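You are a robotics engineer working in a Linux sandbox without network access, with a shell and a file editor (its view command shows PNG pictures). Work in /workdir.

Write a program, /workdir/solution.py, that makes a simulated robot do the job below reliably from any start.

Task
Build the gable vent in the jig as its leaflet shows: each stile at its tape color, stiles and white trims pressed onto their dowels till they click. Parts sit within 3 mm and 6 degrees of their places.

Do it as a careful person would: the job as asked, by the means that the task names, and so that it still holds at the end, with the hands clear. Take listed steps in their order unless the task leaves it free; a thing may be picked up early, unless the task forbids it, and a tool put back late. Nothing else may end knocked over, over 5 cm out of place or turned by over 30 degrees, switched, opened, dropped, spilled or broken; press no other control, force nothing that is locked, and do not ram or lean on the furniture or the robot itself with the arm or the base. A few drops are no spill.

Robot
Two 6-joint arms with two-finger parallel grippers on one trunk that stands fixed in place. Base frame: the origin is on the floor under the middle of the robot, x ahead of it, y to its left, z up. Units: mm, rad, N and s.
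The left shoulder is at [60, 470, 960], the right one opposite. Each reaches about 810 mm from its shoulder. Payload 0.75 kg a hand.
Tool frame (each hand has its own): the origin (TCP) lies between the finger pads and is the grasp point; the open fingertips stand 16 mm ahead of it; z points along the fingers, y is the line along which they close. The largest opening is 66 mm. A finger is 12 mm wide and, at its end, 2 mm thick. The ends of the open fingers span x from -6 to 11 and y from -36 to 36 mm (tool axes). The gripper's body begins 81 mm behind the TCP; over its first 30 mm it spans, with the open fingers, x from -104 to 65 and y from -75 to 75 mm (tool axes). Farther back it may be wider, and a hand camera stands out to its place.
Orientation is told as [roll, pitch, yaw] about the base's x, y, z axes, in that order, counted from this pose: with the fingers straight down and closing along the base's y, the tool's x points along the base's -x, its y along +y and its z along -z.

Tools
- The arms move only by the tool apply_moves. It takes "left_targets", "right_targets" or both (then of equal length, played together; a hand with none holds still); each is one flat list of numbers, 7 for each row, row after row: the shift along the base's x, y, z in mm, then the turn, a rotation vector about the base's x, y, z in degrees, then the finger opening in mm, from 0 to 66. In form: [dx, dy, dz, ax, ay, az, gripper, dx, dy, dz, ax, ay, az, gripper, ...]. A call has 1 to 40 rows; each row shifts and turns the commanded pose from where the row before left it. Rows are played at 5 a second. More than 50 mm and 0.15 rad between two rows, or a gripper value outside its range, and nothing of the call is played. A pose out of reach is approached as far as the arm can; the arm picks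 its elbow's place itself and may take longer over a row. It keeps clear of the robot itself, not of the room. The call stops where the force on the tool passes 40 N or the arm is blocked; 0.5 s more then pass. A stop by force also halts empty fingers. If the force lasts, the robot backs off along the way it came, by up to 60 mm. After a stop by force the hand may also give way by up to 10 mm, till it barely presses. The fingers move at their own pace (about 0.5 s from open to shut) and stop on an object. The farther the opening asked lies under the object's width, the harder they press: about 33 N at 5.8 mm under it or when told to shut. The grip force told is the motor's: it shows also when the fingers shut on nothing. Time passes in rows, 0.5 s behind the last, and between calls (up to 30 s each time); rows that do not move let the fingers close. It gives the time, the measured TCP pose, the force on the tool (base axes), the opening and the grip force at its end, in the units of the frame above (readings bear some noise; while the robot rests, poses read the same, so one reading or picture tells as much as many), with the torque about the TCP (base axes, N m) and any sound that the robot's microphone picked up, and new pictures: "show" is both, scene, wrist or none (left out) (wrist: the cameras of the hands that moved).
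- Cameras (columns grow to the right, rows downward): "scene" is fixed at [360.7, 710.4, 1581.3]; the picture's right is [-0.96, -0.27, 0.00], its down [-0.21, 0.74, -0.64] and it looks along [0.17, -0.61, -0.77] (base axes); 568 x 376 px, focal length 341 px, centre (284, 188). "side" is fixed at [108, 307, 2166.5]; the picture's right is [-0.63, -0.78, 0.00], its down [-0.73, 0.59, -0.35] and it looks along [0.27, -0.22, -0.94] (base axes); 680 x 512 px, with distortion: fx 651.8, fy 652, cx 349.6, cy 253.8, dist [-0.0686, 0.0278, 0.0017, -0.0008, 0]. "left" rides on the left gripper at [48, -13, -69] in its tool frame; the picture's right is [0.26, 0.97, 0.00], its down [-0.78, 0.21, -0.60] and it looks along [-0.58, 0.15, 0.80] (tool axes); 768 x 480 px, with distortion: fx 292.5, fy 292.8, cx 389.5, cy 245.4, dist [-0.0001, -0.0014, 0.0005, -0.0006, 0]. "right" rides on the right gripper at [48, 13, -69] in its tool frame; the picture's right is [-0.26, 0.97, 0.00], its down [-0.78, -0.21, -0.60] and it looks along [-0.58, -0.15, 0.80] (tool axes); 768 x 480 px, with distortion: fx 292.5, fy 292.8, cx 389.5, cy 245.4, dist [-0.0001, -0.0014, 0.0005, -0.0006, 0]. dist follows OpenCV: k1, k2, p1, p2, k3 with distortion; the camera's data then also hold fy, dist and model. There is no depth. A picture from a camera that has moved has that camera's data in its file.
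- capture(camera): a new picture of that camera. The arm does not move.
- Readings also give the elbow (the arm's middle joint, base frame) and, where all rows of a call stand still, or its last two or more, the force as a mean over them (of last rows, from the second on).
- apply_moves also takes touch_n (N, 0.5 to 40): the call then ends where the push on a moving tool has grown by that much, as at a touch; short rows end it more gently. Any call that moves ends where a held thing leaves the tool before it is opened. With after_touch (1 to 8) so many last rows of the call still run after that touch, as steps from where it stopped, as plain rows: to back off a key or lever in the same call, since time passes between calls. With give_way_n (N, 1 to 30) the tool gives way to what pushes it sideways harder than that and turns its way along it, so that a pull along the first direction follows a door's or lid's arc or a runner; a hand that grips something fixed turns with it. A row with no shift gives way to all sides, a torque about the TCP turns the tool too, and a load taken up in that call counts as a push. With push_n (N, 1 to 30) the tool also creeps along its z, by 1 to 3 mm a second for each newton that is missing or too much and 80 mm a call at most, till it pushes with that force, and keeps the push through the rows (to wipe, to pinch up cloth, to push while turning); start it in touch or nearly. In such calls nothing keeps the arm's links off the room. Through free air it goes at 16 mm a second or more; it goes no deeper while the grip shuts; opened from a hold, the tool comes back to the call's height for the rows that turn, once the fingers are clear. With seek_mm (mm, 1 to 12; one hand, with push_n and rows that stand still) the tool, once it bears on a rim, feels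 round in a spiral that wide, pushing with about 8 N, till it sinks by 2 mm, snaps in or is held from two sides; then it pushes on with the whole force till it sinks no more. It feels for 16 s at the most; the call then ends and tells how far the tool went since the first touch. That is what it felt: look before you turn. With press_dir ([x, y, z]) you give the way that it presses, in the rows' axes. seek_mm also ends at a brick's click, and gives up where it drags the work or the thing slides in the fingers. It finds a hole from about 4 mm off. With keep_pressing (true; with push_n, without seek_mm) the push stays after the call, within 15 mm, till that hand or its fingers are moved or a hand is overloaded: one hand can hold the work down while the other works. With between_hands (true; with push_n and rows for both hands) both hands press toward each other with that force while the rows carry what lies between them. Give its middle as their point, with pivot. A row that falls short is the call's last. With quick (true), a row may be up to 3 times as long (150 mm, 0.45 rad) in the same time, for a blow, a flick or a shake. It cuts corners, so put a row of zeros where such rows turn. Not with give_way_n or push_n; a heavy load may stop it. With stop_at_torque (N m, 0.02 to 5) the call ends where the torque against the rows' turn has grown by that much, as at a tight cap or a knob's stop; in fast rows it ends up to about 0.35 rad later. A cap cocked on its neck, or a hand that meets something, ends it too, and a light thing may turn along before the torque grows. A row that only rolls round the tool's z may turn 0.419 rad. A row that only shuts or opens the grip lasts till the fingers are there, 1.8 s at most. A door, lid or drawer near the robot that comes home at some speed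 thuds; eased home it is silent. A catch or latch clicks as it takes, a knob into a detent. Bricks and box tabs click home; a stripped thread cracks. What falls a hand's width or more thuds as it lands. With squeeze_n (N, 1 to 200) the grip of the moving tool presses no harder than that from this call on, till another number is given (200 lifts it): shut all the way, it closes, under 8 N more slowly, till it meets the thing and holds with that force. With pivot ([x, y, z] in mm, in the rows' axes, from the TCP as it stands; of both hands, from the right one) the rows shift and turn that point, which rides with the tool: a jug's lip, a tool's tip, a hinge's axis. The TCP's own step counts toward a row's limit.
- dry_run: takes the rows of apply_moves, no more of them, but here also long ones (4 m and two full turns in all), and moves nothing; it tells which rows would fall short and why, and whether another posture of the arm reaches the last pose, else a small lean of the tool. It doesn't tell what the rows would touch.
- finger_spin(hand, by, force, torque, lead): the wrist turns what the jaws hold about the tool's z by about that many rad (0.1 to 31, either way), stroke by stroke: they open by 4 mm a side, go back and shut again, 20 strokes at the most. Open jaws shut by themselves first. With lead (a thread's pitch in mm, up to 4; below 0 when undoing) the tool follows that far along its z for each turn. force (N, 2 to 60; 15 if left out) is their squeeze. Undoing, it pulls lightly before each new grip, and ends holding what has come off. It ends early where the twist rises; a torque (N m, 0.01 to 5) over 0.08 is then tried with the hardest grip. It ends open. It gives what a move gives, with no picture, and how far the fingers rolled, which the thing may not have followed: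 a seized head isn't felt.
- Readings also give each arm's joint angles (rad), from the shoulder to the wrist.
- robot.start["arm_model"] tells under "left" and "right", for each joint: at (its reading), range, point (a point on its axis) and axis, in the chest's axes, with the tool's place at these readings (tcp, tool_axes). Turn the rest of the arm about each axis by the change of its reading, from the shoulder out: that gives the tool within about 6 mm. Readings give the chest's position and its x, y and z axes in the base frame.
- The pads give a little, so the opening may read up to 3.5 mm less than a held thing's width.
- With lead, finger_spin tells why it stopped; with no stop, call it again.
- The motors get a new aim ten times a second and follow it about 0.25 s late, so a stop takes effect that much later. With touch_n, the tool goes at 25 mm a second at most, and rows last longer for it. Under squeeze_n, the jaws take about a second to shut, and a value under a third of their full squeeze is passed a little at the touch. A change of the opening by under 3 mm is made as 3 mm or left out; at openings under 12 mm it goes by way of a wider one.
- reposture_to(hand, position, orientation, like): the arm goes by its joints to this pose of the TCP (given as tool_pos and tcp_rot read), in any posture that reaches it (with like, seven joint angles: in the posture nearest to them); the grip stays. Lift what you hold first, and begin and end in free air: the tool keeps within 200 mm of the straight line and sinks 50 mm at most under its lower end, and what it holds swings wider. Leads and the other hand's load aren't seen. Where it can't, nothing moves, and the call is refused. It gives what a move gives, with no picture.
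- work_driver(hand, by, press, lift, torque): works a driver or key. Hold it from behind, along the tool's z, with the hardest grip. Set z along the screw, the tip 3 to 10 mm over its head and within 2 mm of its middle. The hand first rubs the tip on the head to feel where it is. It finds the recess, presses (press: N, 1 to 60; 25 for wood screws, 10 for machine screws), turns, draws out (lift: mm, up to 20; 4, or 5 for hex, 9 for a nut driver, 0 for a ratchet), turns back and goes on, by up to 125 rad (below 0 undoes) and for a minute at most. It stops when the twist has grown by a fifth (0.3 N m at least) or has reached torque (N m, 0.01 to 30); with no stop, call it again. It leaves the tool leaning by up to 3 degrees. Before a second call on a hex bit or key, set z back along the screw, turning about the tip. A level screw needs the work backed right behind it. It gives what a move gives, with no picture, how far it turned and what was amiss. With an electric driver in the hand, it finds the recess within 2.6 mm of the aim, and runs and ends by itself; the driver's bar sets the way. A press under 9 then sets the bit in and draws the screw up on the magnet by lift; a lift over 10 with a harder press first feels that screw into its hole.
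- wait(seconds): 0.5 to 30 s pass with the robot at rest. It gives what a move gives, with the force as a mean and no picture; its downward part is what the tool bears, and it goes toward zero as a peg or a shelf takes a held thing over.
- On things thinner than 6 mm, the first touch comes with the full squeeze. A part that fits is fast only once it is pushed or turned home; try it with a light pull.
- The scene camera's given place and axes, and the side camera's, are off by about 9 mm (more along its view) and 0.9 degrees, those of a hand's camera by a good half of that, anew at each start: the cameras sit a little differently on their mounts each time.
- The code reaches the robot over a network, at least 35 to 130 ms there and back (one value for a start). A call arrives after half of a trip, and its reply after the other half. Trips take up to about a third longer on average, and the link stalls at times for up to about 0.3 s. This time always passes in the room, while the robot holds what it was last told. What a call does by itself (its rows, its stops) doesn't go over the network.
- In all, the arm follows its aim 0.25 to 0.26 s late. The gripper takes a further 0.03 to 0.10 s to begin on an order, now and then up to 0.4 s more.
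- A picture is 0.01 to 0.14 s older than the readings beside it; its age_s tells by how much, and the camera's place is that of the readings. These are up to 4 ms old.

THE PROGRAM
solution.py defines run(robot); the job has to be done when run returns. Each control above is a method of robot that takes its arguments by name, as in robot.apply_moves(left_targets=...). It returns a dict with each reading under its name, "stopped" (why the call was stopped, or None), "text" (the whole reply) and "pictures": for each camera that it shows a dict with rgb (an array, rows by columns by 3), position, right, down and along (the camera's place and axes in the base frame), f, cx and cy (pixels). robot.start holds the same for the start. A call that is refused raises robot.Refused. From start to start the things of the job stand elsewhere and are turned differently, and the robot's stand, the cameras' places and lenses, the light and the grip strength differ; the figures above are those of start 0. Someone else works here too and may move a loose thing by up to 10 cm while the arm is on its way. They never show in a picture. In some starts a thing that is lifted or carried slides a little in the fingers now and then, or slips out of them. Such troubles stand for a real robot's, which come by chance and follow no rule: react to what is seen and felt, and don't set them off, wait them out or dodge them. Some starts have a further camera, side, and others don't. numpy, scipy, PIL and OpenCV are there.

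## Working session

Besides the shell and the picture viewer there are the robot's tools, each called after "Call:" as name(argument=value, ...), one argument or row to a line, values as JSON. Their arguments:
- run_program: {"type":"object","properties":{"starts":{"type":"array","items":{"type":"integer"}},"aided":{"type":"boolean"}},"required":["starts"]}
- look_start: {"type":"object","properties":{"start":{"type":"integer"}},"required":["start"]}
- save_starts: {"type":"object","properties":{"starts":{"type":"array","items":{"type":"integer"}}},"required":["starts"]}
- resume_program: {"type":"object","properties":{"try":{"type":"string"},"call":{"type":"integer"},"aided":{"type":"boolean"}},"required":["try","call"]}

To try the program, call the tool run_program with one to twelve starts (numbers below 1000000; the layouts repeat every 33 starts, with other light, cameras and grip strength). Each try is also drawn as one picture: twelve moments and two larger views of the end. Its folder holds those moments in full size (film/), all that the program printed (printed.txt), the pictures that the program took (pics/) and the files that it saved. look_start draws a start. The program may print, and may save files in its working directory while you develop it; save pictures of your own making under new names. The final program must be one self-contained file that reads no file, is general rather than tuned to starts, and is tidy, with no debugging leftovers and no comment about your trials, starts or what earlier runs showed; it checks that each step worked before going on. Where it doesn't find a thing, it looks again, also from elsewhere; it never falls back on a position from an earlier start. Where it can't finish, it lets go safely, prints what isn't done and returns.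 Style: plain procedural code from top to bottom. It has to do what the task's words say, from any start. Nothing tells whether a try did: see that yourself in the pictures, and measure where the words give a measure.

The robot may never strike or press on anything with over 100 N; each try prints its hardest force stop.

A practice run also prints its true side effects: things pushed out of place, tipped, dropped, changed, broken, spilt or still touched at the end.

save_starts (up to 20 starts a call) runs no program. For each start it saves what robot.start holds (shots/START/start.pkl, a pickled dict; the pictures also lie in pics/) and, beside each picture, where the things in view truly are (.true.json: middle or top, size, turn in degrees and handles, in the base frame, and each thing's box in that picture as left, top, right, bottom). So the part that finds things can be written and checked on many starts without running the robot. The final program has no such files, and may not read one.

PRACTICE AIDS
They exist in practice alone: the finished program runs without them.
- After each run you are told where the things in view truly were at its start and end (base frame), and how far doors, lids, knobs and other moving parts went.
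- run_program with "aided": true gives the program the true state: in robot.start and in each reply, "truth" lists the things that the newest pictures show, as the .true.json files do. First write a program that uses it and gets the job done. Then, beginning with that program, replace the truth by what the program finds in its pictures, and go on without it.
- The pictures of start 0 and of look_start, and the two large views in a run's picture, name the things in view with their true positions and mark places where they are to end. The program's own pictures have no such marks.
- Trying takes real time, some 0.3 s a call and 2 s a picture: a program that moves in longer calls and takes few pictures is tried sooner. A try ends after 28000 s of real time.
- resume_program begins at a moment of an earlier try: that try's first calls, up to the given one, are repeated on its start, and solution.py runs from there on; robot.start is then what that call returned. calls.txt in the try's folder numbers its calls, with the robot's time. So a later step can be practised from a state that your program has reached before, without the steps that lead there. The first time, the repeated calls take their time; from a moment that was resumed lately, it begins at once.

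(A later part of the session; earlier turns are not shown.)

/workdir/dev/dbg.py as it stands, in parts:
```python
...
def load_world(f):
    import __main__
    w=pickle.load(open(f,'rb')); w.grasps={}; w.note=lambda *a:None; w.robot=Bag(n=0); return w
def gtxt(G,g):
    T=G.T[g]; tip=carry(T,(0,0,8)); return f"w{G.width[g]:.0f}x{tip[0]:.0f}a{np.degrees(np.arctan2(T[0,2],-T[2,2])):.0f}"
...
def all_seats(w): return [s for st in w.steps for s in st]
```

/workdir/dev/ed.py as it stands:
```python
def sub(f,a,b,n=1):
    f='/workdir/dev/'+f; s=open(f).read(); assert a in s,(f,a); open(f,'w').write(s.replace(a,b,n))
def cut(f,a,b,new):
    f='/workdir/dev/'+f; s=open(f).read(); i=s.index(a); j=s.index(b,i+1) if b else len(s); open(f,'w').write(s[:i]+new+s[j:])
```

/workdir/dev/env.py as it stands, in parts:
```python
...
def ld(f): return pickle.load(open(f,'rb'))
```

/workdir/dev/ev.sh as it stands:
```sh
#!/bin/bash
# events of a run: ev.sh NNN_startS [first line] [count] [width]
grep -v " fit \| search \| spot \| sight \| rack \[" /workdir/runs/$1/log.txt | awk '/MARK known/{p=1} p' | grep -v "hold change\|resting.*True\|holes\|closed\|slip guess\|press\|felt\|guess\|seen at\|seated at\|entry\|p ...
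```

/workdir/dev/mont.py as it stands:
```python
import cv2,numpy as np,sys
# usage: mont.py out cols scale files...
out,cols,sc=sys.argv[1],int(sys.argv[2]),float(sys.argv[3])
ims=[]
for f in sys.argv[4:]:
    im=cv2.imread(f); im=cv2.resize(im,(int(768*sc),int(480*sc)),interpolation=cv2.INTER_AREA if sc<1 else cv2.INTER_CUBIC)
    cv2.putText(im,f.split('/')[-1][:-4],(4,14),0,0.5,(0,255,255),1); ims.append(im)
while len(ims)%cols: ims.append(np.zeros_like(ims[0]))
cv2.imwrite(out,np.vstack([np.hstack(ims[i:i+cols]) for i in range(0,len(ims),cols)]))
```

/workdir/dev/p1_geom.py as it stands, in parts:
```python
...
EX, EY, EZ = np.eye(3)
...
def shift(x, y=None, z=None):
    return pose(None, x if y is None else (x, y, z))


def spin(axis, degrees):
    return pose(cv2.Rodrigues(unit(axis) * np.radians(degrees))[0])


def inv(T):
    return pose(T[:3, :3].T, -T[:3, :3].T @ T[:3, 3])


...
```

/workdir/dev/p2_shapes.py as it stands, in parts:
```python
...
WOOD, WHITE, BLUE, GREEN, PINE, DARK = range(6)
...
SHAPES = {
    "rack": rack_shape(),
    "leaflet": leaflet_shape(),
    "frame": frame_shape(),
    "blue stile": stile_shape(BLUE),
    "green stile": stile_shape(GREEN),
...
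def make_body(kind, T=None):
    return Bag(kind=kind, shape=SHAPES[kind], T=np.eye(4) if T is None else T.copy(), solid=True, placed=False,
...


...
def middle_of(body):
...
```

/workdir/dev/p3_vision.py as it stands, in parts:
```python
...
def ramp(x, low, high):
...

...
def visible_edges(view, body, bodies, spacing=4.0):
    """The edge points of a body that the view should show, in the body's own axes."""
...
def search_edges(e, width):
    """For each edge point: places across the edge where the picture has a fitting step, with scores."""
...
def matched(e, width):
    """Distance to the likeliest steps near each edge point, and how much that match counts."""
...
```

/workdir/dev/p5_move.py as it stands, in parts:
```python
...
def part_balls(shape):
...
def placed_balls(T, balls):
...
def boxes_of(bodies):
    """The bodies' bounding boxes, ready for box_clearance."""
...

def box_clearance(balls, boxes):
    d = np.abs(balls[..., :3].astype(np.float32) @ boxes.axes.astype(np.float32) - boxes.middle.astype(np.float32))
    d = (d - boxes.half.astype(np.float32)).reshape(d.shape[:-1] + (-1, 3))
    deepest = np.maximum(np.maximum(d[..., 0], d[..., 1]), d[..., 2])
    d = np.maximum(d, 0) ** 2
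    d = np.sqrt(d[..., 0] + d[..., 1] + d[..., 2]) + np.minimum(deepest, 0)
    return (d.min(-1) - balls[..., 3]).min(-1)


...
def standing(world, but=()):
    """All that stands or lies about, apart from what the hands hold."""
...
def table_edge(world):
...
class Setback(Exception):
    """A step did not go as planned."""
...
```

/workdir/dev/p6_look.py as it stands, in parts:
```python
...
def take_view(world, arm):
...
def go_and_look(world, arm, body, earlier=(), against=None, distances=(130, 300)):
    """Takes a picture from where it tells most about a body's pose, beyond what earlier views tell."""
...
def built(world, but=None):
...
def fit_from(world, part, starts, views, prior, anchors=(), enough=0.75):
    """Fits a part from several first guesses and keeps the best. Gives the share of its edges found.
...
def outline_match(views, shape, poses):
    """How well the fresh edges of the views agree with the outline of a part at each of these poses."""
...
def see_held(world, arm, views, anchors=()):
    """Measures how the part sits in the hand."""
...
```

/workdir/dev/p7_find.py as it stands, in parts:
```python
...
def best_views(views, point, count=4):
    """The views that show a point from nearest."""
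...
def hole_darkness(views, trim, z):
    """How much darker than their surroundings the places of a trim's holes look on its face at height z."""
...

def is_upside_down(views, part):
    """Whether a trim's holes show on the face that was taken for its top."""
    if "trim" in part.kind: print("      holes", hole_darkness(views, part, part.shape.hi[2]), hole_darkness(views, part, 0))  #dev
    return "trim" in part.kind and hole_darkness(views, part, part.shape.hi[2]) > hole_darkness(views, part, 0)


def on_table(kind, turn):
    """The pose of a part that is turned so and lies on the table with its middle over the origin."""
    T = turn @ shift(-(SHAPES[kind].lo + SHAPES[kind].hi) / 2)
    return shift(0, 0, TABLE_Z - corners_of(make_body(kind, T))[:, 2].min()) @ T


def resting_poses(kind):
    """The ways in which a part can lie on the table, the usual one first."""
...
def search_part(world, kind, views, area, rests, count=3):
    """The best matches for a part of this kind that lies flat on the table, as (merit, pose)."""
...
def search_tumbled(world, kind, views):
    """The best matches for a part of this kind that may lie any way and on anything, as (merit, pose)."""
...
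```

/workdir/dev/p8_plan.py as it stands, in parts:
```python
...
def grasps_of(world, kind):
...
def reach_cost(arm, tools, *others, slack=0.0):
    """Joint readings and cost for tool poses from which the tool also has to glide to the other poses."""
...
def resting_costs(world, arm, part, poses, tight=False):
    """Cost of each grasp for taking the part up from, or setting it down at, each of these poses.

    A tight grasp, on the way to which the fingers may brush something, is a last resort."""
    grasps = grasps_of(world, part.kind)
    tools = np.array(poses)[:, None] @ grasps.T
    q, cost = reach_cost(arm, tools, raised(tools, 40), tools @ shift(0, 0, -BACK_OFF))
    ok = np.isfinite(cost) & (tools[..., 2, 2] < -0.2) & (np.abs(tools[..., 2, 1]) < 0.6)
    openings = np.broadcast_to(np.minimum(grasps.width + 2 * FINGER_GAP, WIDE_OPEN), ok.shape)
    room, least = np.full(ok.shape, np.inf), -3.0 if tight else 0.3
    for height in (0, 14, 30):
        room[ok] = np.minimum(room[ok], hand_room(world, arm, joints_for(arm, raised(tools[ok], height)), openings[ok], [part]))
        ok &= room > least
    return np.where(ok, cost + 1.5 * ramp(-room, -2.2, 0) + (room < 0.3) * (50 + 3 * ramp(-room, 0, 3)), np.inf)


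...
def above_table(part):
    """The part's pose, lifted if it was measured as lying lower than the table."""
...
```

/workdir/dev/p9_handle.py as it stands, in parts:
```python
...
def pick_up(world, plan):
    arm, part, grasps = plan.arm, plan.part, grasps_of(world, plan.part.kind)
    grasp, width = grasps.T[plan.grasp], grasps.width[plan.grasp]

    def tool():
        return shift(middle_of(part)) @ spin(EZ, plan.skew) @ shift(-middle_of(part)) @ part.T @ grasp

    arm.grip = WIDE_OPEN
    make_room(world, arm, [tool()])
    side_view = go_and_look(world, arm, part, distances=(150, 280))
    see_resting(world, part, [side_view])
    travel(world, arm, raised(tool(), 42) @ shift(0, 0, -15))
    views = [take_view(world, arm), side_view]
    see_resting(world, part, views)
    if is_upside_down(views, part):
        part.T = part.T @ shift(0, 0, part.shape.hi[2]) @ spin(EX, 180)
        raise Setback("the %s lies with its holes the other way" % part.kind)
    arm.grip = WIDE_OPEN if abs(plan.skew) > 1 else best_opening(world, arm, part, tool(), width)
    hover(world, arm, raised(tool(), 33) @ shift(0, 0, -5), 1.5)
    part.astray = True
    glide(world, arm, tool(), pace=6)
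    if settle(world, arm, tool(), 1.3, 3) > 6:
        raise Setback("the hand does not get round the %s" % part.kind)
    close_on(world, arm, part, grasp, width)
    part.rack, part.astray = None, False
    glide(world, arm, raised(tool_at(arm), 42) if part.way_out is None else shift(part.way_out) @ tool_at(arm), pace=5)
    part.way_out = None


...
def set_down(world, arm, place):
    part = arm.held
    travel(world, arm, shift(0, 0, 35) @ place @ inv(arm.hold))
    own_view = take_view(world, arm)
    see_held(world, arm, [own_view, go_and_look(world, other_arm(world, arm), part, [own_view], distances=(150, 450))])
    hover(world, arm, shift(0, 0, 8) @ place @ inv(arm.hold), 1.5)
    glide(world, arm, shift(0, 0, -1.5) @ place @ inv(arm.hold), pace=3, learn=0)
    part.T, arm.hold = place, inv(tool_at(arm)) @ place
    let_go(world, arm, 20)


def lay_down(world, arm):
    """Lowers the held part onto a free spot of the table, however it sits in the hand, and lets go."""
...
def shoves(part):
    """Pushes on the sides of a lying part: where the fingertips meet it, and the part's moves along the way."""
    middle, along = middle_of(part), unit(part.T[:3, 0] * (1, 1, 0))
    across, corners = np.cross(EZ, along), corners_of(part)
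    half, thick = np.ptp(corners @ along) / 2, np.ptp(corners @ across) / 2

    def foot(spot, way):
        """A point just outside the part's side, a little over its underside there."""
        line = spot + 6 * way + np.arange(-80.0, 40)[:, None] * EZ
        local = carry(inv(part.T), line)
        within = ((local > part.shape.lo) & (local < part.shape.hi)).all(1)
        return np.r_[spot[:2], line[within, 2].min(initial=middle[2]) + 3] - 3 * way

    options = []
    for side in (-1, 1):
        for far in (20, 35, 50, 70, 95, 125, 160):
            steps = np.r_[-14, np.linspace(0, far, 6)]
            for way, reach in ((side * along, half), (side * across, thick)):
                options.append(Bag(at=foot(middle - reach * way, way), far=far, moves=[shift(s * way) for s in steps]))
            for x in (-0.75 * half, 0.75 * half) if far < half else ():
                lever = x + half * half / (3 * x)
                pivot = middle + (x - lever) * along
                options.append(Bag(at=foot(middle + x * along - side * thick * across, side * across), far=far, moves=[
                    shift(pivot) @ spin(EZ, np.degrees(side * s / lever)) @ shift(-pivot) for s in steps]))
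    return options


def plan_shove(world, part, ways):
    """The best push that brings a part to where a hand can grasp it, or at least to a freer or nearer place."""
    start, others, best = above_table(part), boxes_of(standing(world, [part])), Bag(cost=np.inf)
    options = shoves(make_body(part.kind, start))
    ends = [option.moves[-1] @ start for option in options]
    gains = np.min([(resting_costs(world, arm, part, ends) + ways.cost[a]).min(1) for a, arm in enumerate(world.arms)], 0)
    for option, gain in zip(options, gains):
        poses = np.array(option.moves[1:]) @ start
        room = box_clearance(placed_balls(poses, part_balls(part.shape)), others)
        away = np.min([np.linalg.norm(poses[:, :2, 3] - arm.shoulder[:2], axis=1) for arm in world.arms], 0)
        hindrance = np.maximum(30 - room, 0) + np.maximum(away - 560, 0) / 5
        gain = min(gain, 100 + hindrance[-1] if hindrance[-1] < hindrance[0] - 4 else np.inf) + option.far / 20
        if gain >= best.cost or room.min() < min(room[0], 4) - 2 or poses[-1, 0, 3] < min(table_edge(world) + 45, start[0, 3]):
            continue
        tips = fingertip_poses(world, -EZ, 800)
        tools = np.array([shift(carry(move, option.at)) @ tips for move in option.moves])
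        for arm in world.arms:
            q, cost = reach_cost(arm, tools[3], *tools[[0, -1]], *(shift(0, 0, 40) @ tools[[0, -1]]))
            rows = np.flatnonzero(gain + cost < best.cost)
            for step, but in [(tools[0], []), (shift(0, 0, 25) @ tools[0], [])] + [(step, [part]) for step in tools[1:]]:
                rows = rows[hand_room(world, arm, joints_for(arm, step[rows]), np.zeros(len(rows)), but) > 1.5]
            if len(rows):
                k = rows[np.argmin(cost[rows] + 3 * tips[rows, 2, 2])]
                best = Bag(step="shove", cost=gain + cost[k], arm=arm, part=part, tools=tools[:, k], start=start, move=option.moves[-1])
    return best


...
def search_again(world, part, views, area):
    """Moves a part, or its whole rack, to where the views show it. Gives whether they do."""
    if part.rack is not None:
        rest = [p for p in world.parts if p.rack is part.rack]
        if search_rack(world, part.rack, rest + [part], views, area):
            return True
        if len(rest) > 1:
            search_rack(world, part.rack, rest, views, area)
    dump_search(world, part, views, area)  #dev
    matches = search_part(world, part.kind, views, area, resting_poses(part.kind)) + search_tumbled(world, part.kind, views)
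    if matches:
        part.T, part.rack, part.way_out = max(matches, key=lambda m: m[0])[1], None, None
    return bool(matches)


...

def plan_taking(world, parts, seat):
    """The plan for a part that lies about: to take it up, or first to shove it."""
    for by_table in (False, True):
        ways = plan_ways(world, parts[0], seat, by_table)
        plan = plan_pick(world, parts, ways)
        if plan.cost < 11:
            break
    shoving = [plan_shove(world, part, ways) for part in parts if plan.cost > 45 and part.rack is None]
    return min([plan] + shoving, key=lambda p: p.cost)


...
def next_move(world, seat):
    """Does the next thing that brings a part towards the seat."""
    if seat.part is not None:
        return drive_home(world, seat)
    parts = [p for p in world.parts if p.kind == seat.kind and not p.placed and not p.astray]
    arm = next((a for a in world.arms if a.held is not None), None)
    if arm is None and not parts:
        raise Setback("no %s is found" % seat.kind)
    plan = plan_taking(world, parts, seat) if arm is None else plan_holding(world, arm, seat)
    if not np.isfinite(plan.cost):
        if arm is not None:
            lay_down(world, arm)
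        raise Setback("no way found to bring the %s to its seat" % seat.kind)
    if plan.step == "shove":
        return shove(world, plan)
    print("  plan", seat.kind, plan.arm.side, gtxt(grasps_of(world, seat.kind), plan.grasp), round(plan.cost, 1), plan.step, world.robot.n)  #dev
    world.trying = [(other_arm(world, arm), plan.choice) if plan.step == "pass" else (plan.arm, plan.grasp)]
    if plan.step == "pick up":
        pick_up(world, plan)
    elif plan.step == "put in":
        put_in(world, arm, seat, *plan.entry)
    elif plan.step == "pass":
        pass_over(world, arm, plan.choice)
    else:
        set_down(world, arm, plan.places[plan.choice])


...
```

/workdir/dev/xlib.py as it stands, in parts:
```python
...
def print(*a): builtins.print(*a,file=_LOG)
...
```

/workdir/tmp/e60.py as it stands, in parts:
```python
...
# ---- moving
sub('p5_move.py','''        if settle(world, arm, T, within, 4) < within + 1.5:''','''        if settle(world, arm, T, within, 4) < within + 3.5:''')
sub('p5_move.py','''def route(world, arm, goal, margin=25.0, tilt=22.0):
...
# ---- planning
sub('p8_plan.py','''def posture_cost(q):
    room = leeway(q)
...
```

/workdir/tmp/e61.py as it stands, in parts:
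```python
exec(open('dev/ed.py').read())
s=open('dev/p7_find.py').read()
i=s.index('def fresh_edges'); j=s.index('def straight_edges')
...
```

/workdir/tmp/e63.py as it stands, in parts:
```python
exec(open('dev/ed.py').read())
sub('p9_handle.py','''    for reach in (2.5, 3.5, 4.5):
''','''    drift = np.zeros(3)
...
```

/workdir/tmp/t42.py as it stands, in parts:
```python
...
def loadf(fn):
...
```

```bash
cd /workdir && grep -n "MARK\|DROP\|SETBACK\|seated at\|again\|plan end\|entry\|not home" runs/030_start110/log.txt | cut -c1-220 | sed -n 1,70p
```

```text
72:MARK known 58
81:      entry 0.0 0.0 1.0
97:  >> 89 the left tool went since the first touch: [-1.3, 1.3, -0.7] | heard: snap | stopped in row 2 (left hand): it sank and bears again, or is held from two sides; the commanded pose is now the measured one
105:      seated at [-0.5  0.3 -0.  -0.5 -0.1  0.5] [-0.1 -0.2 -0.1]
106:MARK seat0 101
115:      entry 0.0 0.0 1.0
116:DROP blue stile [359.52  73.24 860.66] 0.8
118:SETBACK 120 87 [([347.0, 64.0, 779.0], -52, [752.0, 806.0])]
151:   again blue stile True [343.96  67.45 773.05] -51.71322900483235
160:      entry 0.0 0.0 1.0
183:      seated at [ 0.   0.7 -0.1  0.   0.5  0.1] [ 0.8 -0.  -0.1]
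184:MARK seat1 181
185:  plan end board right w12x0a0 0.5 pick up 181
191:  plan end board right w12x0a0 0.3 put in 196
192:      entry 0.0 0.0 2.0
193:DROP end board [ 487.99 -239.23  855.12] 1.0
196:SETBACK 201 128 [([487.0, -244.0, 773.0], -86, [746.0, 800.0]), ([521.0, -241.0, 773.0], -86, [746.0, 800.0])]
221:   again end board True [ 487.91 -238.18  766.44] 94.91876125877191
222:  plan end board right w12x0a0 0.3 pick up 215
228:  plan end board right w12x0a0 0.3 put in 225
229:      entry 0.0 0.0 2.0
247:      seated at [-1.6 -0.4  0.2 -1.6 -0.2 -1.8] [0.3 1.1 0.1]
248:MARK seat2 246
249:  plan end board right w12x-58a-150 4.0 pick up 246
256:  plan end board right w12x-58a-150 4.0 pass 262
267:  plan end board left w12x-3a-30 0.1 put in 281
268:      entry 1.0 0.0 2.0
286:      seated at [ 0.4 -0.1  9.6  0.4 -0.4  9.7] [ 0.3 -0.  -0.1]
293:      seated at [ 0.6 -1.   9.4  0.6 -1.2  9.9] [ 0.2 -0.3 -0.1]
300:      seated at [-0.2 -0.7  9.7 -0.2 -0.7  9.8] [ 0. -0.  0.]
307:      seated at [ 0.2 -0.2  9.6  0.2 -0.6  9.5] [ 0.2  0.1 -0.2]
314:      seated at [ 0.  -0.6  9.6  0.  -0.6  9.7] [ 0.2 -0.1 -0. ]
315:end board: the end board is not home
316:SETBACK 356 182 [([431.0, 149.0, 779.0], 0, [752.0, 806.0]), ([430.0, -89.0, 779.0], 0, [752.0, 806.0])]
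317:  plan end board left w12x3a30 0.1 pick up 357
324:  plan end board left w12x3a30 0.1 put in 368
325:      entry 0.0 0.0 2.0
343:      seated at [ 0.5 -0.2  9.8  0.5 -0.2  9.8] [ 0.4 -0.   0. ]
350:      seated at [ 0.5 -0.5  9.6  0.5 -0.6  9.3] [ 0.3  0.2 -0. ]
357:      seated at [-0.2 -0.5  9.6 -0.2 -0.8  9.3] [ 0.2  0.2 -0.1]
364:      seated at [-0.  -0.6  9.4 -0.  -0.7  9.3] [ 0.3  0.  -0. ]
371:      seated at [-0.3 -3.5  7.2 -0.3 -3.6  6.2] [-3.9  0.6 -0.1]
372:end board: the end board is not home
373:SETBACK 441 201 [([431.0, 148.0, 779.0], 0, [752.0, 806.0]), ([430.0, -90.0, 779.0], 0, [752.0, 806.0])]
374:  plan end board left w12x-2a-20 0.2 pick up 442
381:  plan end board left w12x-2a-20 0.2 put in 455
382:      entry 0.0 0.0 2.0
411:      seated at [ 1.8 -3.4 15.7  1.7  0.2 16.4] [ 0.6 -0.3  2. ]
418:      seated at [ 0.6 -2.8 14.4  0.5  0.5 11.5] [0.8 1.6 1.8]
425:      seated at [ 0.9 -4.1 17.1  0.8 -0.  17.3] [ 0.6 -0.1  2.3]
432:      seated at [ 2.3 -1.3 11.4  2.2  1.3 12.1] [-1.7 -0.5  1.4]
439:      seated at [ 1.7 -2.  11.6  1.7  0.5 12.4] [ 1.5 -0.4  1.4]
440:end board: the end board is not home
441:SETBACK 546 224 [([437.0, 145.0, 788.0], 2, [761.0, 815.0]), ([442.0, -94.0, 788.0], 1, [761.0, 815.0])]
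442:  plan end board left w12x2a20 0.2 pick up 547
449:  plan end board left w12x2a20 0.2 put in 558
450:      entry 0.0 0.0 2.0
500:SETBACK 612 245 [([436.0, 148.0, 836.0], 1, [793.0, 879.0]), ([444.0, -97.0, 788.0], -1, [761.0, 815.0])]
501:  plan end board left w12x-11a70 7.2 pass 614
512:  plan end board right w12x32a-150 3.9 pass 637
523:  plan end board left w12x0a0 0.3 put in 655
524:      entry 0.0 0.0 2.0
574:SETBACK 703 273 [([432.0, 147.0, 837.0], -1, [793.0, 882.0]), ([444.0, -97.0, 788.0], -1, [761.0, 815.0])]
575:  plan end board left w12x6a60 7.2 pass 705
586:  plan end board right w12x50a-150 4.2 pass 730
597:  plan end board left w12x-1a-10 0.3 put in 752
598:      entry 0.0 0.0 2.0
649:SETBACK 821 301 [([430.0, 148.0, 833.0], -1, [785.0, 881.0]), ([443.0, -98.0, 788.0], 0, [761.0, 815.0])]
650:  plan end board left w12x-30a60 7.6 pass 824
661:  plan end board right w12x18a180 4.0 pass 844
```

```bash
cd /workdir && cat dev/env.py && sed -n 1,25p tmp/t42.py && cat dev/ed.py && sed -n 197,222p runs/030_start110/log.txt | cut -c1-170 && ls runs/030_start110/v17[3-4]* && python3 dev/mont.py tmp/m.png 2 0.8 runs/030_start110/v173_fit.jpg runs/030_start110/v174_fit.jpg
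```

```text
import glob,pickle,time,json,sys
for _f in sorted(glob.glob('/workdir/dev/p[0-9]_*.py'))+['/workdir/dev/dbg.py']:
    exec(compile(open(_f).read(),_f,'exec'))
np.set_printoptions(precision=2,suppress=True,linewidth=160)
def ld(f): return pickle.load(open(f,'rb'))
exec(open('/workdir/dev/env.py').read())
def loadf(fn):
    f=ld(fn); V=[]
    for v in f['views']:
        rgb=cv2.imdecode(v['rgb'],1); L=v['lens']; T=v['T']
        view=make_view(dict(rgb=rgb,f=L['fx'],fy=L['fy'],cx=L['cx'],cy=L['cy'],dist=L['dist'],right=T[:3,0],down=T[:3,1],along=T[:3,2],position=T[:3,3]))
        view.free=np.unpackbits(v['free'])[:view.h*view.w].reshape(view.h,view.w).astype(np.float32); V.append(view)
    return f,V,[make_body(k,T) for k,T in f['bodies']]
def hole_darkness(views, part, z):
    x = 80.0 if part.kind == "long trim" else 35.0
    ring = np.array([(np.cos(a), np.sin(a), 0) for a in np.arange(12) * np.pi / 6])
    spots = np.array([(s * x + dx, dy, z) for s in (-1, 1) for dx in (-3, 0, 3) for dy in (-2, 0, 2)])
    points = carry(part.T, spots[:, None] + np.vstack([1.2 * ring, 9 * ring]))
    dips = []
    for view in views:
        eye = unit(carry(inv(part.T), view.T[:3, 3]) - spots)[:, 2] * (1 if z else -1)
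        pixels, depth = project(view, view.T, points)
        light = sample(view.light, pixels)
        seen = (eye > 0.3) & (sample(view.free, pixels).min(1) > 0.99) & (depth.min(1) > 20)
        dip = np.where(seen, np.percentile(light[:, 12:], 15, axis=1) - light[:, :12].mean(1), -np.inf).reshape(2, -1).max(1)
        dips += list(dip[np.isfinite(dip)])
    return np.array(dips)
if __name__=='__main__':
  for fn in sorted(glob.glob('/workdir/runs/02[456]_*/f*.pkl')):
    if 'trim' not in ld(fn)['bodies'][0][0]: continue
def sub(f,a,b,n=1):
    f='/workdir/dev/'+f; s=open(f).read(); assert a in s,(f,a); open(f,'w').write(s.replace(a,b,n))
def cut(f,a,b,new):
    f='/workdir/dev/'+f; s=open(f).read(); i=s.index(a); j=s.index(b,i+1) if b else len(s); open(f,'w').write(s[:i]+new+s[j:])
   129 search end board [ 507.32 -236.16  745.57] 93.72 0.37 46 1.0 0.79
   130 search end board [ 507.07 -236.52  745.88] -86.43 0.35 43 1.0 0.81
   131 search end board [ 332.47 -253.34  746.4 ] 95.62 0.2 10 1.0 0.51
   132 search end board [ 332.64 -253.25  747.26] -84.38 0.19 9 1.0 0.5
   133 search end board [ 402.44 -245.76  748.42] 95.53 0.43 35 1.0 0.15
   134 search end board [ 402.56 -245.97  748.61] -84.49 0.37 29 1.0 0.16
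   135 search end board [ 475.43 -238.82  748.52] 95.16 0.49 56 1.0 0.75
   136 search end board [ 475.27 -239.06  748.48] -84.92 0.43 49 1.0 0.75
   137 search end board [ 438.29 -242.62  747.66] 94.44 0.19 13 1.0 0.45
   138 search end board [ 439.79 -243.33  746.23] -85.45 0.16 11 1.0 0.58
   139 search end board [ 487.69 -238.48  766.87] 95.05 0.86 173 1.0 0.98
   140 search end board [ 487.75 -238.49  766.74] -84.97 0.89 187 1.0 0.98
      guess 1.65 [ 487.43 -239.28  789.37] [-0.08  1.   -0.01] [ 0.   -0.01 -1.  ]
   141 search end board [ 487.64 -238.26  767.67] 94.99 0.89 171 1.0 0.98
   142 search end board [ 487.62 -238.67  767.75] 94.98 0.89 178 1.0 0.98
      guess 1.51 [ 486.53 -237.25  751.62] [ 0.09 -1.    0.  ] [-0.  0.  1.]
   143 search end board [ 487.53 -238.47  768.12] -84.99 0.91 215 1.0 0.98
   144 search end board [ 487.44 -238.54  768.58] -85.04 0.89 188 1.0 0.98
      guess 1.49 [ 488.94 -238.45  742.21] [ 0.06 -0.99  0.09] [-0.01  0.09  1.  ]
   145 search end board [ 487.77 -238.47  766.93] -85.21 0.88 178 1.0 0.98
   146 search end board [ 487.7  -238.16  767.22] -85.3 0.91 169 1.0 0.98
      guess 1.46 [ 487.68 -236.01  781.97] [-0.08  1.   -0.03] [ 0.   -0.03 -1.  ]
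   147 search end board [ 487.91 -238.18  766.44] 94.92 0.93 181 1.0 0.98
   148 search end board [ 487.82 -238.47  766.4 ] 95.02 0.87 172 1.0 0.98
   again end board True [ 487.91 -238.18  766.44] 94.91876125877191
  plan end board right w12x0a0 0.3 pick up 215
runs/030_start110/v173_fit.jpg
runs/030_start110/v174_fit.jpg
```

View /workdir/tmp/m.png

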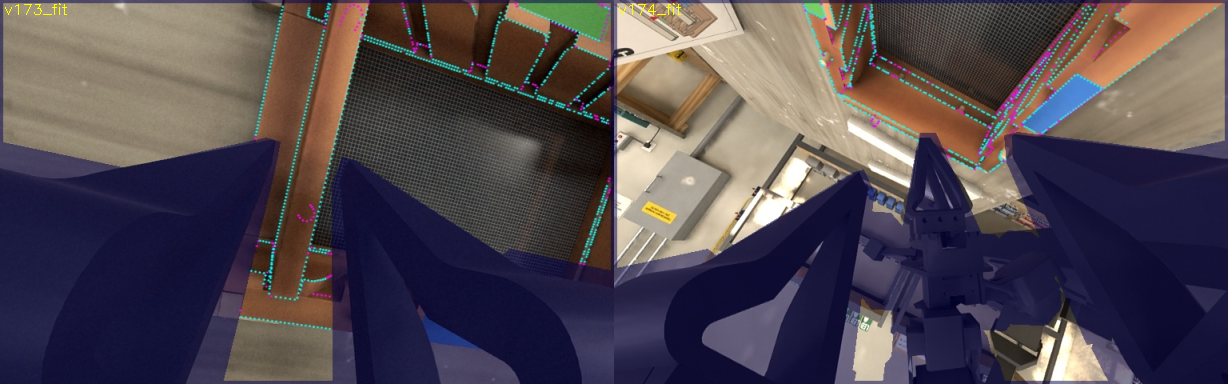

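```bash
cd /workdir && cat > tmp/t60.py <<'EOF'
__name__='x'
exec(open('/workdir/tmp/t42.py').read())
def dowels_seen(views, part, others):
    hits=[np.zeros(0)]
    for view in views:
        e = visible_edges(view, part, [part] + others, 2.0)
        if len(e.at):
            search_edges(e, 1.0)
            hits.append(matched(e, 1.0)[1][e.stuff == PINE] > 0.12)
    h=np.concatenate(hits); return h.sum(), len(h)
import sys
for d in sys.argv[1:]:
  out=[]
  for fn in sorted(glob.glob(f'/workdir/runs/{d}/f*.pkl')):
    if ld(fn)['bodies'][0][0]!='end board': continue
    f,V,B=loadf(fn); part=B[0]; anchors=B[1:1+f['anchors']]
    world=Bag(fixtures=B[1:],parts=[],arms=[],note=lambda *a:None)
    dump_fit=lambda *a:None
    for v in V: v.arm=Bag(side='')
    m=fit_from(world,part,f['starts'],V,f['prior'],anchors)
    a=dowels_seen(V,part,B[1:])
    part.T=part.T@shift(0,0,44)@spin(EX,180)
    b=dowels_seen(V,part,B[1:])
    out.append(f"{fn[-7:-4]}:{a[0]:.0f}/{a[1]}~{b[0]:.0f}/{b[1]}")
    if len(out)>=26: break
  print(d,' '.join(out))
EOF
(python3 tmp/t60.py 030_start110 028_start66 > tmp/o1.txt &  python3 tmp/t60.py 030_start105 028_start76 028_start80 > tmp/o2.txt; wait); cat tmp/o1.txt tmp/o2.txt
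```

```text
030_start110 151:33/43~0/26 153:32/41~3/24 155:27/39~0/20 157:45/59~0/0 159:0/0~27/33 160:0/0~50/56 162:0/31~3/4 164:3/37~1/6 167:2/34~21/25 169:2/34~17/25 171:2/35~13/19 173:7/44~12/17 175:8/43~1/17 177:10/59~7/22 179:3/58~13/18 181:2/63~18/35 183:3/32~0/16 184:5/60~0/16 186:2/34~20/24 188:3/34~16/23 190:2/35~14/19 192:5/43~16/18 194:6/54~13/18 196:5/61~6/9 198:5/62~11/14 200:5/56~0/0
028_start66 102:22/31~0/22 104:24/29~0/19 106:22/28~0/15 108:52/63~0/0 112:7/16~0/20 114:17/29~0/21 117:24/36~1/24 119:23/35~0/23 121:25/35~0/20 123:45/64~0/0
030_start105 195:12/18~4/24 197:15/19~0/23 199:12/18~0/16 201:34/39~0/23 203:42/46~0/12 205:49/62~1/10 207:48/60~0/6 209:51/57~1/2 211:25/29~0/0 212:48/56~0/0 214:30/39~5/26 216:29/38~1/26 218:28/39~0/16 220:39/41~0/6 222:49/59~2/10 224:55/65~1/13 226:54/64~0/16 228:54/61~0/6 230:25/29~0/0 231:54/59~0/0 233:15/22~5/25 235:6/22~0/24 237:13/18~0/17 239:34/49~1/12 241:44/62~0/16 243:49/62~0/17
028_start76 105:26/43~5/27 107:26/36~0/27 109:26/33~0/23 111:50/59~0/0 115:14/31~0/28 117:27/46~0/28 120:26/36~0/24 122:20/32~0/24 124:20/29~0/18 126:39/49~0/0
028_start80 097:36/44~1/24 099:30/45~0/24 101:23/44~0/19 103:48/59~0/0 107:15/25~1/26 109:15/28~2/26 111:13/23~0/26 113:54/62~0/0
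```

```bash
cd /workdir && T=1 dev/ev.sh 030_start100 1 200 200 | grep -n "slat" | sed -n 1,32p
```

```text
28:  plan slat right w8x-4a-40 1.6 pick up 409
29:  plan slat right w8x-4a-40 1.6 put in 421
30:DROP slat [ 450.79 -301.08  847.76] 0.23
31:slat: the slat has slipped out of the right hand
33:   again slat True [ 431.06 -297.7   776.51] 83.76797310622683
34:  plan slat right w8x-14a40 1.9 pick up 440
35:  plan slat right w8x-14a40 1.9 put in 449
37:  plan slat right w8x31a-50 3.1 pick up 479
38:  plan slat right w8x31a-50 3.0 put in 493
40:  plan slat right w8x40a30 4.1 pick up 526
41:  plan slat right w8x40a30 4.1 pass 537
42:  plan slat left w8x0a180 0.5 put in 560
45:   again slat True [ 589.08 -308.21  774.99] 91.50263278804387
46:  plan slat right w8x40a30 3.8 pick up 608
47:      resting slat [-0.1  0.   0.  -0.   0.  -0. ] False
48:slat: the slat is no longer where it was
50:   again slat True [339.37 -52.62 767.64] 88.18267147015321
51:slat: no way found to bring the slat to its seat
53:slat: no way found to bring the slat to its seat
55:slat: no way found to bring the slat to its seat
57:slat: no way found to bring the slat to its seat
59:slat: no way found to bring the slat to its seat
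61:slat: no way found to bring the slat to its seat
63:slat: no way found to bring the slat to its seat
65:slat: no way found to bring the slat to its seat
67:slat: no way found to bring the slat to its seat
69:slat: no way found to bring the slat to its seat
71:slat: no way found to bring the slat to its seat
73:slat: no way found to bring the slat to its seat
75:slat: no way found to bring the slat to its seat
77:slat: no way found to bring the slat to its seat
```

```bash
cd /workdir && grep -n "shove\|SETBACK\|again\|MARK seat\|plan slat" runs/030_start100/log.txt | sed -n '/plan slat/,$p' | cut -c1-330 | sed -n 1,24p; ls runs/030_start100/*.pkl | grep -v "/f[0-9]" | tr '\n' ' '; cat tmp/t53.py | head -30
```

```text
354:  plan slat right w8x-4a-40 1.6 pick up 409
360:  plan slat right w8x-4a-40 1.6 put in 421
364:SETBACK 426 228 [([351.0, -281.0, 770.0], -96, [746.0, 795.0]), ([385.0, -285.0, 770.0], -96, [746.0, 795.0]), ([416.0, -288.0, 771.0], -96, [746.0, 795.0]), ([437.0, -292.0, 775.0], -96, [755.0, 795.0]), ([486.0, -296.0, 770.0], -96, [746.0, 795.0])]
378:   again slat True [ 431.06 -297.7   776.51] 83.76797310622683
379:  plan slat right w8x-14a40 1.9 pick up 440
385:  plan slat right w8x-14a40 1.9 put in 449
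405:MARK seat4 479
406:  plan slat right w8x31a-50 3.1 pick up 479
412:  plan slat right w8x31a-50 3.0 put in 493
432:MARK seat5 526
433:  plan slat right w8x40a30 4.1 pick up 526
439:  plan slat right w8x40a30 4.1 pass 537
450:  plan slat left w8x0a180 0.5 put in 560
470:MARK seat6 584
471:  shove right 114.44375159619523 [ 431.06 -297.7   776.51] 83.76797310622683 -> [ 572.71 -312.99  793.62] 83.76797310622683
488:   again slat True [ 589.08 -308.21  774.99] 91.50263278804387
489:  plan slat right w8x40a30 3.8 pick up 608
493:SETBACK 610 284 [([432.0, -22.0, 772.0], 0, [751.0, 793.0]), ([431.0, -102.0, 772.0], 0, [751.0, 793.0]), ([574.0, -302.0, 771.0], -88, [746.0, 795.0]), ([596.0, -303.0, 776.0], -88, [755.0, 796.0]), ([431.0, -62.0, 772.0], 180, [751.0, 793.0])]
518:   again slat True [339.37 -52.62 767.64] 88.18267147015321
520:SETBACK 643 304 [([432.0, -22.0, 772.0], 0, [751.0, 793.0]), ([431.0, -102.0, 772.0], 0, [751.0, 793.0]), ([574.0, -302.0, 771.0], -88, [746.0, 795.0]), ([596.0, -303.0, 776.0], -88, [755.0, 796.0]), ([431.0, -62.0, 772.0], 180, [751.0, 793.0])]
522:SETBACK 644 304 [([432.0, -22.0, 772.0], 0, [751.0, 793.0]), ([431.0, -102.0, 772.0], 0, [751.0, 793.0]), ([574.0, -302.0, 771.0], -88, [746.0, 795.0]), ([596.0, -303.0, 776.0], -88, [755.0, 796.0]), ([431.0, -62.0, 772.0], 180, [751.0, 793.0])]
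524:SETBACK 645 304 [([432.0, -22.0, 772.0], 0, [751.0, 793.0]), ([431.0, -102.0, 772.0], 0, [751.0, 793.0]), ([574.0, -302.0, 771.0], -88, [746.0, 795.0]), ([596.0, -303.0, 776.0], -88, [755.0, 796.0]), ([431.0, -62.0, 772.0], 180, [751.0, 793.0])]
526:SETBACK 646 304 [([432.0, -22.0, 772.0], 0, [751.0, 793.0]), ([431.0, -102.0, 772.0], 0, [751.0, 793.0]), ([574.0, -302.0, 771.0], -88, [746.0, 795.0]), ([596.0, -303.0, 776.0], -88, [755.0, 796.0]), ([431.0, -62.0, 772.0], 180, [751.0, 793.0])]
528:SETBACK 647 304 [([432.0, -22.0, 772.0], 0, [751.0, 793.0]), ([431.0, -102.0, 772.0], 0, [751.0, 793.0]), ([574.0, -302.0, 771.0], -88, [746.0, 795.0]), ([596.0, -303.0, 776.0], -88, [755.0, 796.0]), ([431.0, -62.0, 772.0], 180, [751.0, 793.0])]
runs/030_start100/known.pkl runs/030_start100/s080.pkl runs/030_start100/s112.pkl runs/030_start100/s183.pkl runs/030_start100/s229.pkl runs/030_start100/s275.pkl runs/030_start100/s291.pkl runs/030_start100/seat0.pkl runs/030_start100/seat1.pkl runs/030_start100/seat2.pkl runs/030_start100/seat3.pkl runs/030_start100/seat4.pkl runs/030_start100/seat5.pkl runs/030_start100/seat6.pkl runs/030_start100/world.pkl exec(open('/workdir/dev/env.py').read())
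for fn,k in (('runs/028_start80/world.pkl',12),('runs/028_start95/world.pkl',8)):
    w=load_world(fn); seat=all_seats(w)[k]
    parts=[p for p in w.parts if not p.placed and p.kind==seat.kind]
    t=time.time(); plan=plan_taking(w,parts,seat); print(fn,middle_of(parts[0]),round(plan.cost,1),getattr(plan,'step',None),round(time.time()-t,1))
    if getattr(plan,'step',0)=='shove': print(plan.arm.side,(plan.move@plan.start)[:3,3],plan.tools[0][:3,3],plan.tools[0][:3,2])
    elif np.isfinite(plan.cost): print(gtxt(grasps_of(w,seat.kind),plan.grasp))
w=load_world('runs/028_start75/world.pkl'); arm=w.arms[0]; part=arm.held; arm.misses=0
p=plan_holding(w,arm,all_seats(w)[9]); print(p.step,p.cost,p.entry)
def travel(*a): print('travel',a[2][:3,3]); raise SystemExit
lay_down(w,arm)
```

```bash
cd /workdir && python3 - <<'EOF'
exec(open('dev/ed.py').read())
cut('p7_find.py','def is_upside_down','def on_table','''def dowel_evidence(views, part, others):
    """The edge points of a part's dowels that the views show, less a share of all that they should show."""
    evidence = 0.0
    for view in views:
        e = visible_edges(view, part, [part] + others, 2.0)
        if len(e.at):
            search_edges(e, 1.0)
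            evidence += ((matched(e, 1.0)[1][e.stuff == PINE] > 0.12) - 0.35).sum()
    return evidence


def turn_over(part):
    return shift(0, 0, part.shape.hi[2]) @ spin(EX, 180)


def is_upside_down(world, views, part):
    """Whether a trim's holes show on the face that was taken for its top, or a board's dowels on its underside."""
    if "trim" in part.kind: print("      holes", hole_darkness(views, part, part.shape.hi[2]), hole_darkness(views, part, 0))  #dev
    if part.kind == "end board":
        others = [b for b in standing(world, [part]) if b.solid]
        return dowel_evidence(views, make_body(part.kind, part.T @ turn_over(part)), others) > dowel_evidence(views, part, others) + 8
    return "trim" in part.kind and hole_darkness(views, part, part.shape.hi[2]) > hole_darkness(views, part, 0)


''')
sub('p9_handle.py','''    if is_upside_down(views, part):
        part.T = part.T @ shift(0, 0, part.shape.hi[2]) @ spin(EX, 180)
        raise Setback("the %s lies with its holes the other way" % part.kind)
''','''    if is_upside_down(world, views, part):
        part.T = part.T @ turn_over(part)
        raise Setback("the %s lies the other way up" % part.kind)
''')
sub('p9_handle.py','''    own_view = take_view(world, arm)
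    see_held(world, arm, [own_view, go_and_look(world, observer, part, [own_view], built(world), (185, 320))], built(world))
    drift''','''    views = [take_view(world, arm)]
    views.append(go_and_look(world, observer, part, views, built(world), (185, 320)))
    see_held(world, arm, views, built(world))
    if part.kind == "end board" and is_upside_down(world, views, part):
        arm.hold = arm.hold @ turn_over(part)
        raise Setback("the end board is held the other way up")
    drift''')
EOF
cat > tmp/t61.py <<'EOF'
__name__='x'
exec(open('/workdir/tmp/t42.py').read())
import sys
for fn in sys.argv[1:]:
    f,V,B=loadf(fn); kind=B[0].kind
    world=Bag(fixtures=[b for b in B[1:] if b.kind in('frame','rack','leaflet')],parts=[b for b in B[1:] if b.kind not in('frame','rack','leaflet')],arms=[],note=lambda *a:None)
    _p=print; print=lambda *a:None
    M=search_part(world,kind,V,f['area'],resting_poses(kind))+search_tumbled(world,kind,V)
    print=_p
    out=[]
    for m,T in sorted(M,key=lambda m:-m[0]):
        c=middle_of(make_body(kind,T)); d=min([np.linalg.norm(c-np.array(t[0])) for t in f['truth']]+[999])
        near=best_views(V,c)
        o=outline_match(near,SHAPES[kind],T[None])[0]/len(near)
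        s=f"{'T' if d<13 else 'F'}{m:.2f}/{o:.2f}"
        if s not in out: out.append(s)
    print(fn[5:],kind,len(V),' '.join(out[:7]),flush=True)
EOF
L=($(ls runs/0[23]*/s[0-9]*.pkl)); echo ${#L[@]}; n=${#L[@]}; h=$((n/2)); (OMP_NUM_THREADS=1 python3 tmp/t61.py ${L[@]:0:$h} > tmp/o1.txt 2>&1 & OMP_NUM_THREADS=1 python3 tmp/t61.py ${L[@]:$h} > tmp/o2.txt 2>&1; wait); cat tmp/o1.txt tmp/o2.txt
```

```text
44
027_start20/s110.pkl slat 4 T1.16/0.47 T1.05/0.47 T1.04/0.53 T0.98/0.51 T0.97/0.50
027_start20/s121.pkl slat 4 T1.02/0.37 T0.92/0.35
027_start20/s131.pkl long trim 4 T1.19/0.51 T1.18/0.48 T1.11/0.50 T1.10/0.49 T1.06/0.40 F1.03/0.33
027_start20/s143.pkl short trim 4 T1.18/0.43 T1.16/0.44 T1.01/0.42 T1.00/0.42
027_start20/s156.pkl end board 4 T1.15/0.47 T1.13/0.47 T1.11/0.47 T1.09/0.46 T1.09/0.47 T1.07/0.43 T1.07/0.47
027_start20/s177.pkl long trim 4 T1.24/0.34 T1.23/0.34 T1.23/0.35 F1.05/0.06
027_start6/s077.pkl green stile 4 T1.07/0.35 T1.06/0.35 T1.03/0.35
027_start6/s110.pkl blue stile 4 T0.81/0.31
027_start6/s131.pkl end board 4 T1.21/0.36 T1.20/0.37 T1.20/0.36 T1.20/0.38 T1.19/0.37 T1.19/0.36 T1.18/0.36
027_start6/s153.pkl slat 4 T1.12/0.43 T1.11/0.44 T1.11/0.43 T1.09/0.43
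027_start6/s165.pkl long trim 4 T1.27/0.42 T1.26/0.41 T1.24/0.45 T1.23/0.44
028_start75/s239.pkl long trim 4 T1.14/0.42 T1.12/0.44 T1.08/0.41 T1.07/0.44 F0.91/0.18 F0.87/0.34
028_start80/s127.pkl slat 4 T1.26/0.42 T1.23/0.43 T1.22/0.44 F1.12/0.05
028_start80/s159.pkl slat 4 T1.23/0.40 T1.21/0.39 T1.21/0.40
028_start95/s189.pkl slat 4 T1.18/0.38 T1.14/0.39 T1.11/0.36 T1.11/0.38 T1.05/0.37
028_start95/s201.pkl slat 4 T1.09/0.36 T1.09/0.35 T1.07/0.31 T1.01/0.35 T0.99/0.35
028_start95/s213.pkl slat 4 T1.12/0.40 T1.11/0.40 T1.08/0.40 T1.07/0.40 T1.07/0.32
029_start91/s075.pkl green stile 4 T1.05/0.32 T1.05/0.31 T1.04/0.32 T1.04/0.31 T1.03/0.32
030_start100/s080.pkl green stile 4 
030_start100/s112.pkl green stile 14 T0.77/0.35
030_start100/s183.pkl end board 4 T1.11/0.27 T1.08/0.27 T1.07/0.29 T1.06/0.29
030_start100/s229.pkl slat 4 T1.15/0.28 T1.01/0.28
030_start100/s275.pkl slat 4 T0.95/0.29 T0.94/0.27
030_start100/s291.pkl slat 4 
030_start102/s075.pkl green stile 4 T1.02/0.36 T1.01/0.36
030_start102/s125.pkl blue stile 4 T1.00/0.30
030_start102/s171.pkl end board 4 T1.19/0.36 T1.17/0.36 T1.15/0.35 T1.13/0.35 T1.10/0.34 T1.08/0.34 T1.04/0.33
030_start102/s210.pkl end board 4 T1.17/0.28 T1.11/0.26
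030_start102/s246.pkl slat 4 T1.25/0.42 T1.22/0.42 T1.07/0.36
030_start102/s347.pkl long trim 4 
030_start102/s358.pkl long trim 14 T1.17/0.47 T1.12/0.47 T1.09/0.46 T1.05/0.45
030_start102/s383.pkl short trim 4 T1.17/0.33 T1.11/0.35 T1.08/0.37 T1.05/0.36
030_start102/s394.pkl short trim 4 F1.10/0.42 F1.08/0.45 F1.07/0.43 F1.01/0.43 F0.99/0.37
030_start102/s433.pkl short trim 4 F1.17/0.45 F1.15/0.42 F1.15/0.43 F1.13/0.42 F1.04/0.41
030_start105/s074.pkl green stile 4 T0.98/0.34 T0.97/0.34 T0.66/0.34 T0.65/0.34 T0.64/0.31 T0.63/0.31
030_start105/s126.pkl blue stile 4 T1.05/0.37 T1.04/0.37 T1.03/0.37 T1.02/0.37
030_start105/s175.pkl end board 4 T1.20/0.42 T1.20/0.44 T1.19/0.44 T1.18/0.42 T1.07/0.42 T1.06/0.39 T1.04/0.42
030_start110/s088.pkl blue stile 4 T1.07/0.35 T1.06/0.35
030_start110/s129.pkl end board 4 T1.23/0.43 T1.21/0.42 T1.21/0.41 T1.19/0.42 T1.19/0.41 T1.19/0.43 T1.18/0.42
030_start110/s434.pkl end board 4 T1.17/0.45 T1.12/0.45 F1.08/0.29 T1.07/0.45 T1.02/0.45 T1.01/0.45 F1.01/0.30
030_start110/s459.pkl end board 4 T1.25/0.46 T1.22/0.43 T1.15/0.46 T1.14/0.43 T1.08/0.43 T1.04/0.42 F0.92/0.31
030_start110/s482.pkl end board 4 T1.14/0.43 T1.13/0.42 T1.05/0.43 T1.04/0.41 T1.02/0.39 T0.99/0.37 F0.95/0.27
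030_start110/s530.pkl slat 4 F0.99/0.28 F0.97/0.27 F0.97/0.28 F0.96/0.26
030_start110/s540.pkl slat 4 T1.15/0.40 T1.12/0.39 T0.97/0.35
```

```bash
cd /workdir && python3 - <<'EOF'
exec(open('dev/ed.py').read())
sub('p9_handle.py','''    matches = search_part(world, part.kind, views, area, resting_poses(part.kind)) + search_tumbled(world, part.kind, views)
    if matches:
        part.T, part.rack, part.way_out = max(matches, key=lambda m: m[0])[1], None, None
    return bool(matches)
''','''    best = 0.0
    for merit, T in search_part(world, part.kind, views, area, resting_poses(part.kind)) + search_tumbled(world, part.kind, views):
        near = best_views(views, T[:3, 3])
        fresh = outline_match(near, part.shape, T[None])[0] / len(near) if near else 0.0
        if fresh > 0.15 and merit + fresh > best:
            best, part.T, part.rack, part.way_out = merit + fresh, T, None, None
    return best > 0
''')
sub('p9_handle.py','''    start, others, best = above_table(part), boxes_of(standing(world, [part])), Bag(cost=np.inf)
''','''    start, others, best = above_table(part), [blocks_of(b) for b in standing(world, [part])], Bag(cost=np.inf)
''')
sub('p9_handle.py','''        room = box_clearance(placed_balls(poses, part_balls(part.shape)), others)
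''','''        room = np.array([box_clearance(placed_balls(poses, part_balls(part.shape)), other) for other in others])
''')
sub('p9_handle.py','''np.maximum(30 - room, 0) + np''','''np.maximum(30 - room.min(0), 0) + np''')
sub('p9_handle.py','''        if gain >= best.cost or room.min() < min(room[0], 4) - 2 or poses[-1, 0, 3] < min(table_edge(world) + 45, start[0, 3]):
''','''        bumps = (room.min(1) < np.minimum(room[:, 0], 4) - 2).any()
        if gain >= best.cost or bumps or poses[-1, 0, 3] < min(table_edge(world) + 45, start[0, 3]):
''')
sub('p5_move.py','''def box_clearance(''','''def blocks_of(body):
    """Like boxes_of for one body, but the rack is told block by block."""
    shape = Bag(boxes=[(p.min(0), p.max(0)) for p in body.shape.blocks]) if body.kind == "rack" else body.shape
    return boxes_of([Bag(T=body.T, shape=shape)])


def box_clearance(''')
sub('p8_plan.py','''-3.0 if tight else 0.3''','''-6.0 if tight else 0.3''')
sub('p8_plan.py','''(room < 0.3) * (50 + 3 * ramp(-room, 0, 3)), np.inf)''','''(room < 0.3) * (50 + 60 * (room < -3) + 6 * ramp(-room, 0, 6)), np.inf)''')
sub('p9_handle.py','''def plan_taking(world, parts, seat):
    """The plan for a part that lies about: to take it up, or first to shove it."""
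''','''def lies_on_frame(world, part):
    spots = placed_balls(inv(world.frame.T) @ part.T, part_balls(part.shape))
    return (np.abs(spots[:, :2]) - spots[:, 3:] < world.frame.shape.hi[:2]).all(1).any()


def plan_taking(world, parts, seat):
    """The plan for a part that lies about: to take it up, or first to shove it. One that lies on the frame comes first."""
    parts = [part for part in parts if lies_on_frame(world, part)] or parts
''')
sub('p9_handle.py','''        if arm is not None:
            lay_down(world, arm)
        raise Setback("no way found''','''        if arm is not None:
            lay_down(world, arm)
        else:
            parts[world.dice.integers(len(parts))].astray = True
        raise Setback("no way found''')
EOF
cat > tmp/t62.py <<'EOF'
exec(open('/workdir/dev/env.py').read())
w=load_world('runs/030_start100/seat6.pkl'); seat=all_seats(w)[7]
parts=[p for p in w.parts if not p.placed and p.kind==seat.kind]
for p in parts: print(middle_of(p),p.T[:3,2],p.rack is not None)
t=time.time(); plan=plan_taking(w,parts,seat); print(round(plan.cost,1),getattr(plan,'step',None),round(time.time()-t,1),middle_of(plan.part))
if getattr(plan,'step',0)=='shove': print(plan.arm.side,(plan.move@plan.start)[:3,3],plan.tools[0][:3,3],plan.tools[0][:3,2])
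elif np.isfinite(plan.cost): print(gtxt(grasps_of(w,seat.kind),plan.grasp))
EOF
python3 tmp/t62.py; python3 tmp/t53.py; ls runs/030_start100/v23[0-9]* runs/030_start100/v24[0-3]*
```

```text
[ 415.35 -293.02  767.61] [ 0.07 -0.01  1.  ] True
[ 431.06 -297.7   776.51] [ 0.71 -0.08 -0.7 ] False
114.3 shove 1.3 [ 431.06 -297.7   776.51]
right [ 572.71 -312.99  793.62] [ 389.36 -293.01  794.95] [ 0.29 -0.04 -0.96]
runs/028_start80/world.pkl [ 692.54 -394.16  744.65] 4.2 pick up 0.3
w40x-18a40
runs/028_start95/world.pkl [ 563.89 -141.14  750.41] 19.3 pick up 0.9
w49x33a90
pass 24.42382248716679 [0. 0. 0.]
travel [527.27 248.04 821.4 ]
runs/030_start100/v230_search.jpg
runs/030_start100/v231_search.jpg
runs/030_start100/v232_search.jpg
runs/030_start100/v233_search.jpg
runs/030_start100/v234_search.jpg
runs/030_start100/v235_search.jpg
runs/030_start100/v236_search.jpg
runs/030_start100/v237_search.jpg
runs/030_start100/v238_rack.jpg
runs/030_start100/v239_rack.jpg
runs/030_start100/v240_fit.jpg
runs/030_start100/v241_fit.jpg
runs/030_start100/v242_fit.jpg
runs/030_start100/v243_fit.jpg
```

```bash
cd /workdir && python3 - <<'EOF'
exec(open('dev/ed.py').read())
sub('p9_handle.py','np.r_[-14, np.linspace(0, far, 6)]','np.r_[-14, np.linspace(0, far, far // 10 + 2)]')
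sub('p9_handle.py','reach_cost(arm, tools[3], ','reach_cost(arm, tools[len(tools) // 2], ')
EOF
python3 tmp/t62.py; python3 tmp/t53.py; python3 dev/mont.py tmp/m.png 2 0.8 runs/030_start100/v23[45]_search.jpg
```

```text
[ 415.35 -293.02  767.61] [ 0.07 -0.01  1.  ] True
[ 431.06 -297.7   776.51] [ 0.71 -0.08 -0.7 ] False
120.7 pick up 1.5 [ 415.35 -293.02  767.61]
w8x36a0
runs/028_start80/world.pkl [ 692.54 -394.16  744.65] 4.2 pick up 0.4
w40x-18a40
runs/028_start95/world.pkl [ 563.89 -141.14  750.41] 19.3 pick up 1.0
w49x33a90
pass 24.42382248716679 [0. 0. 0.]
travel [527.27 248.04 821.4 ]
```

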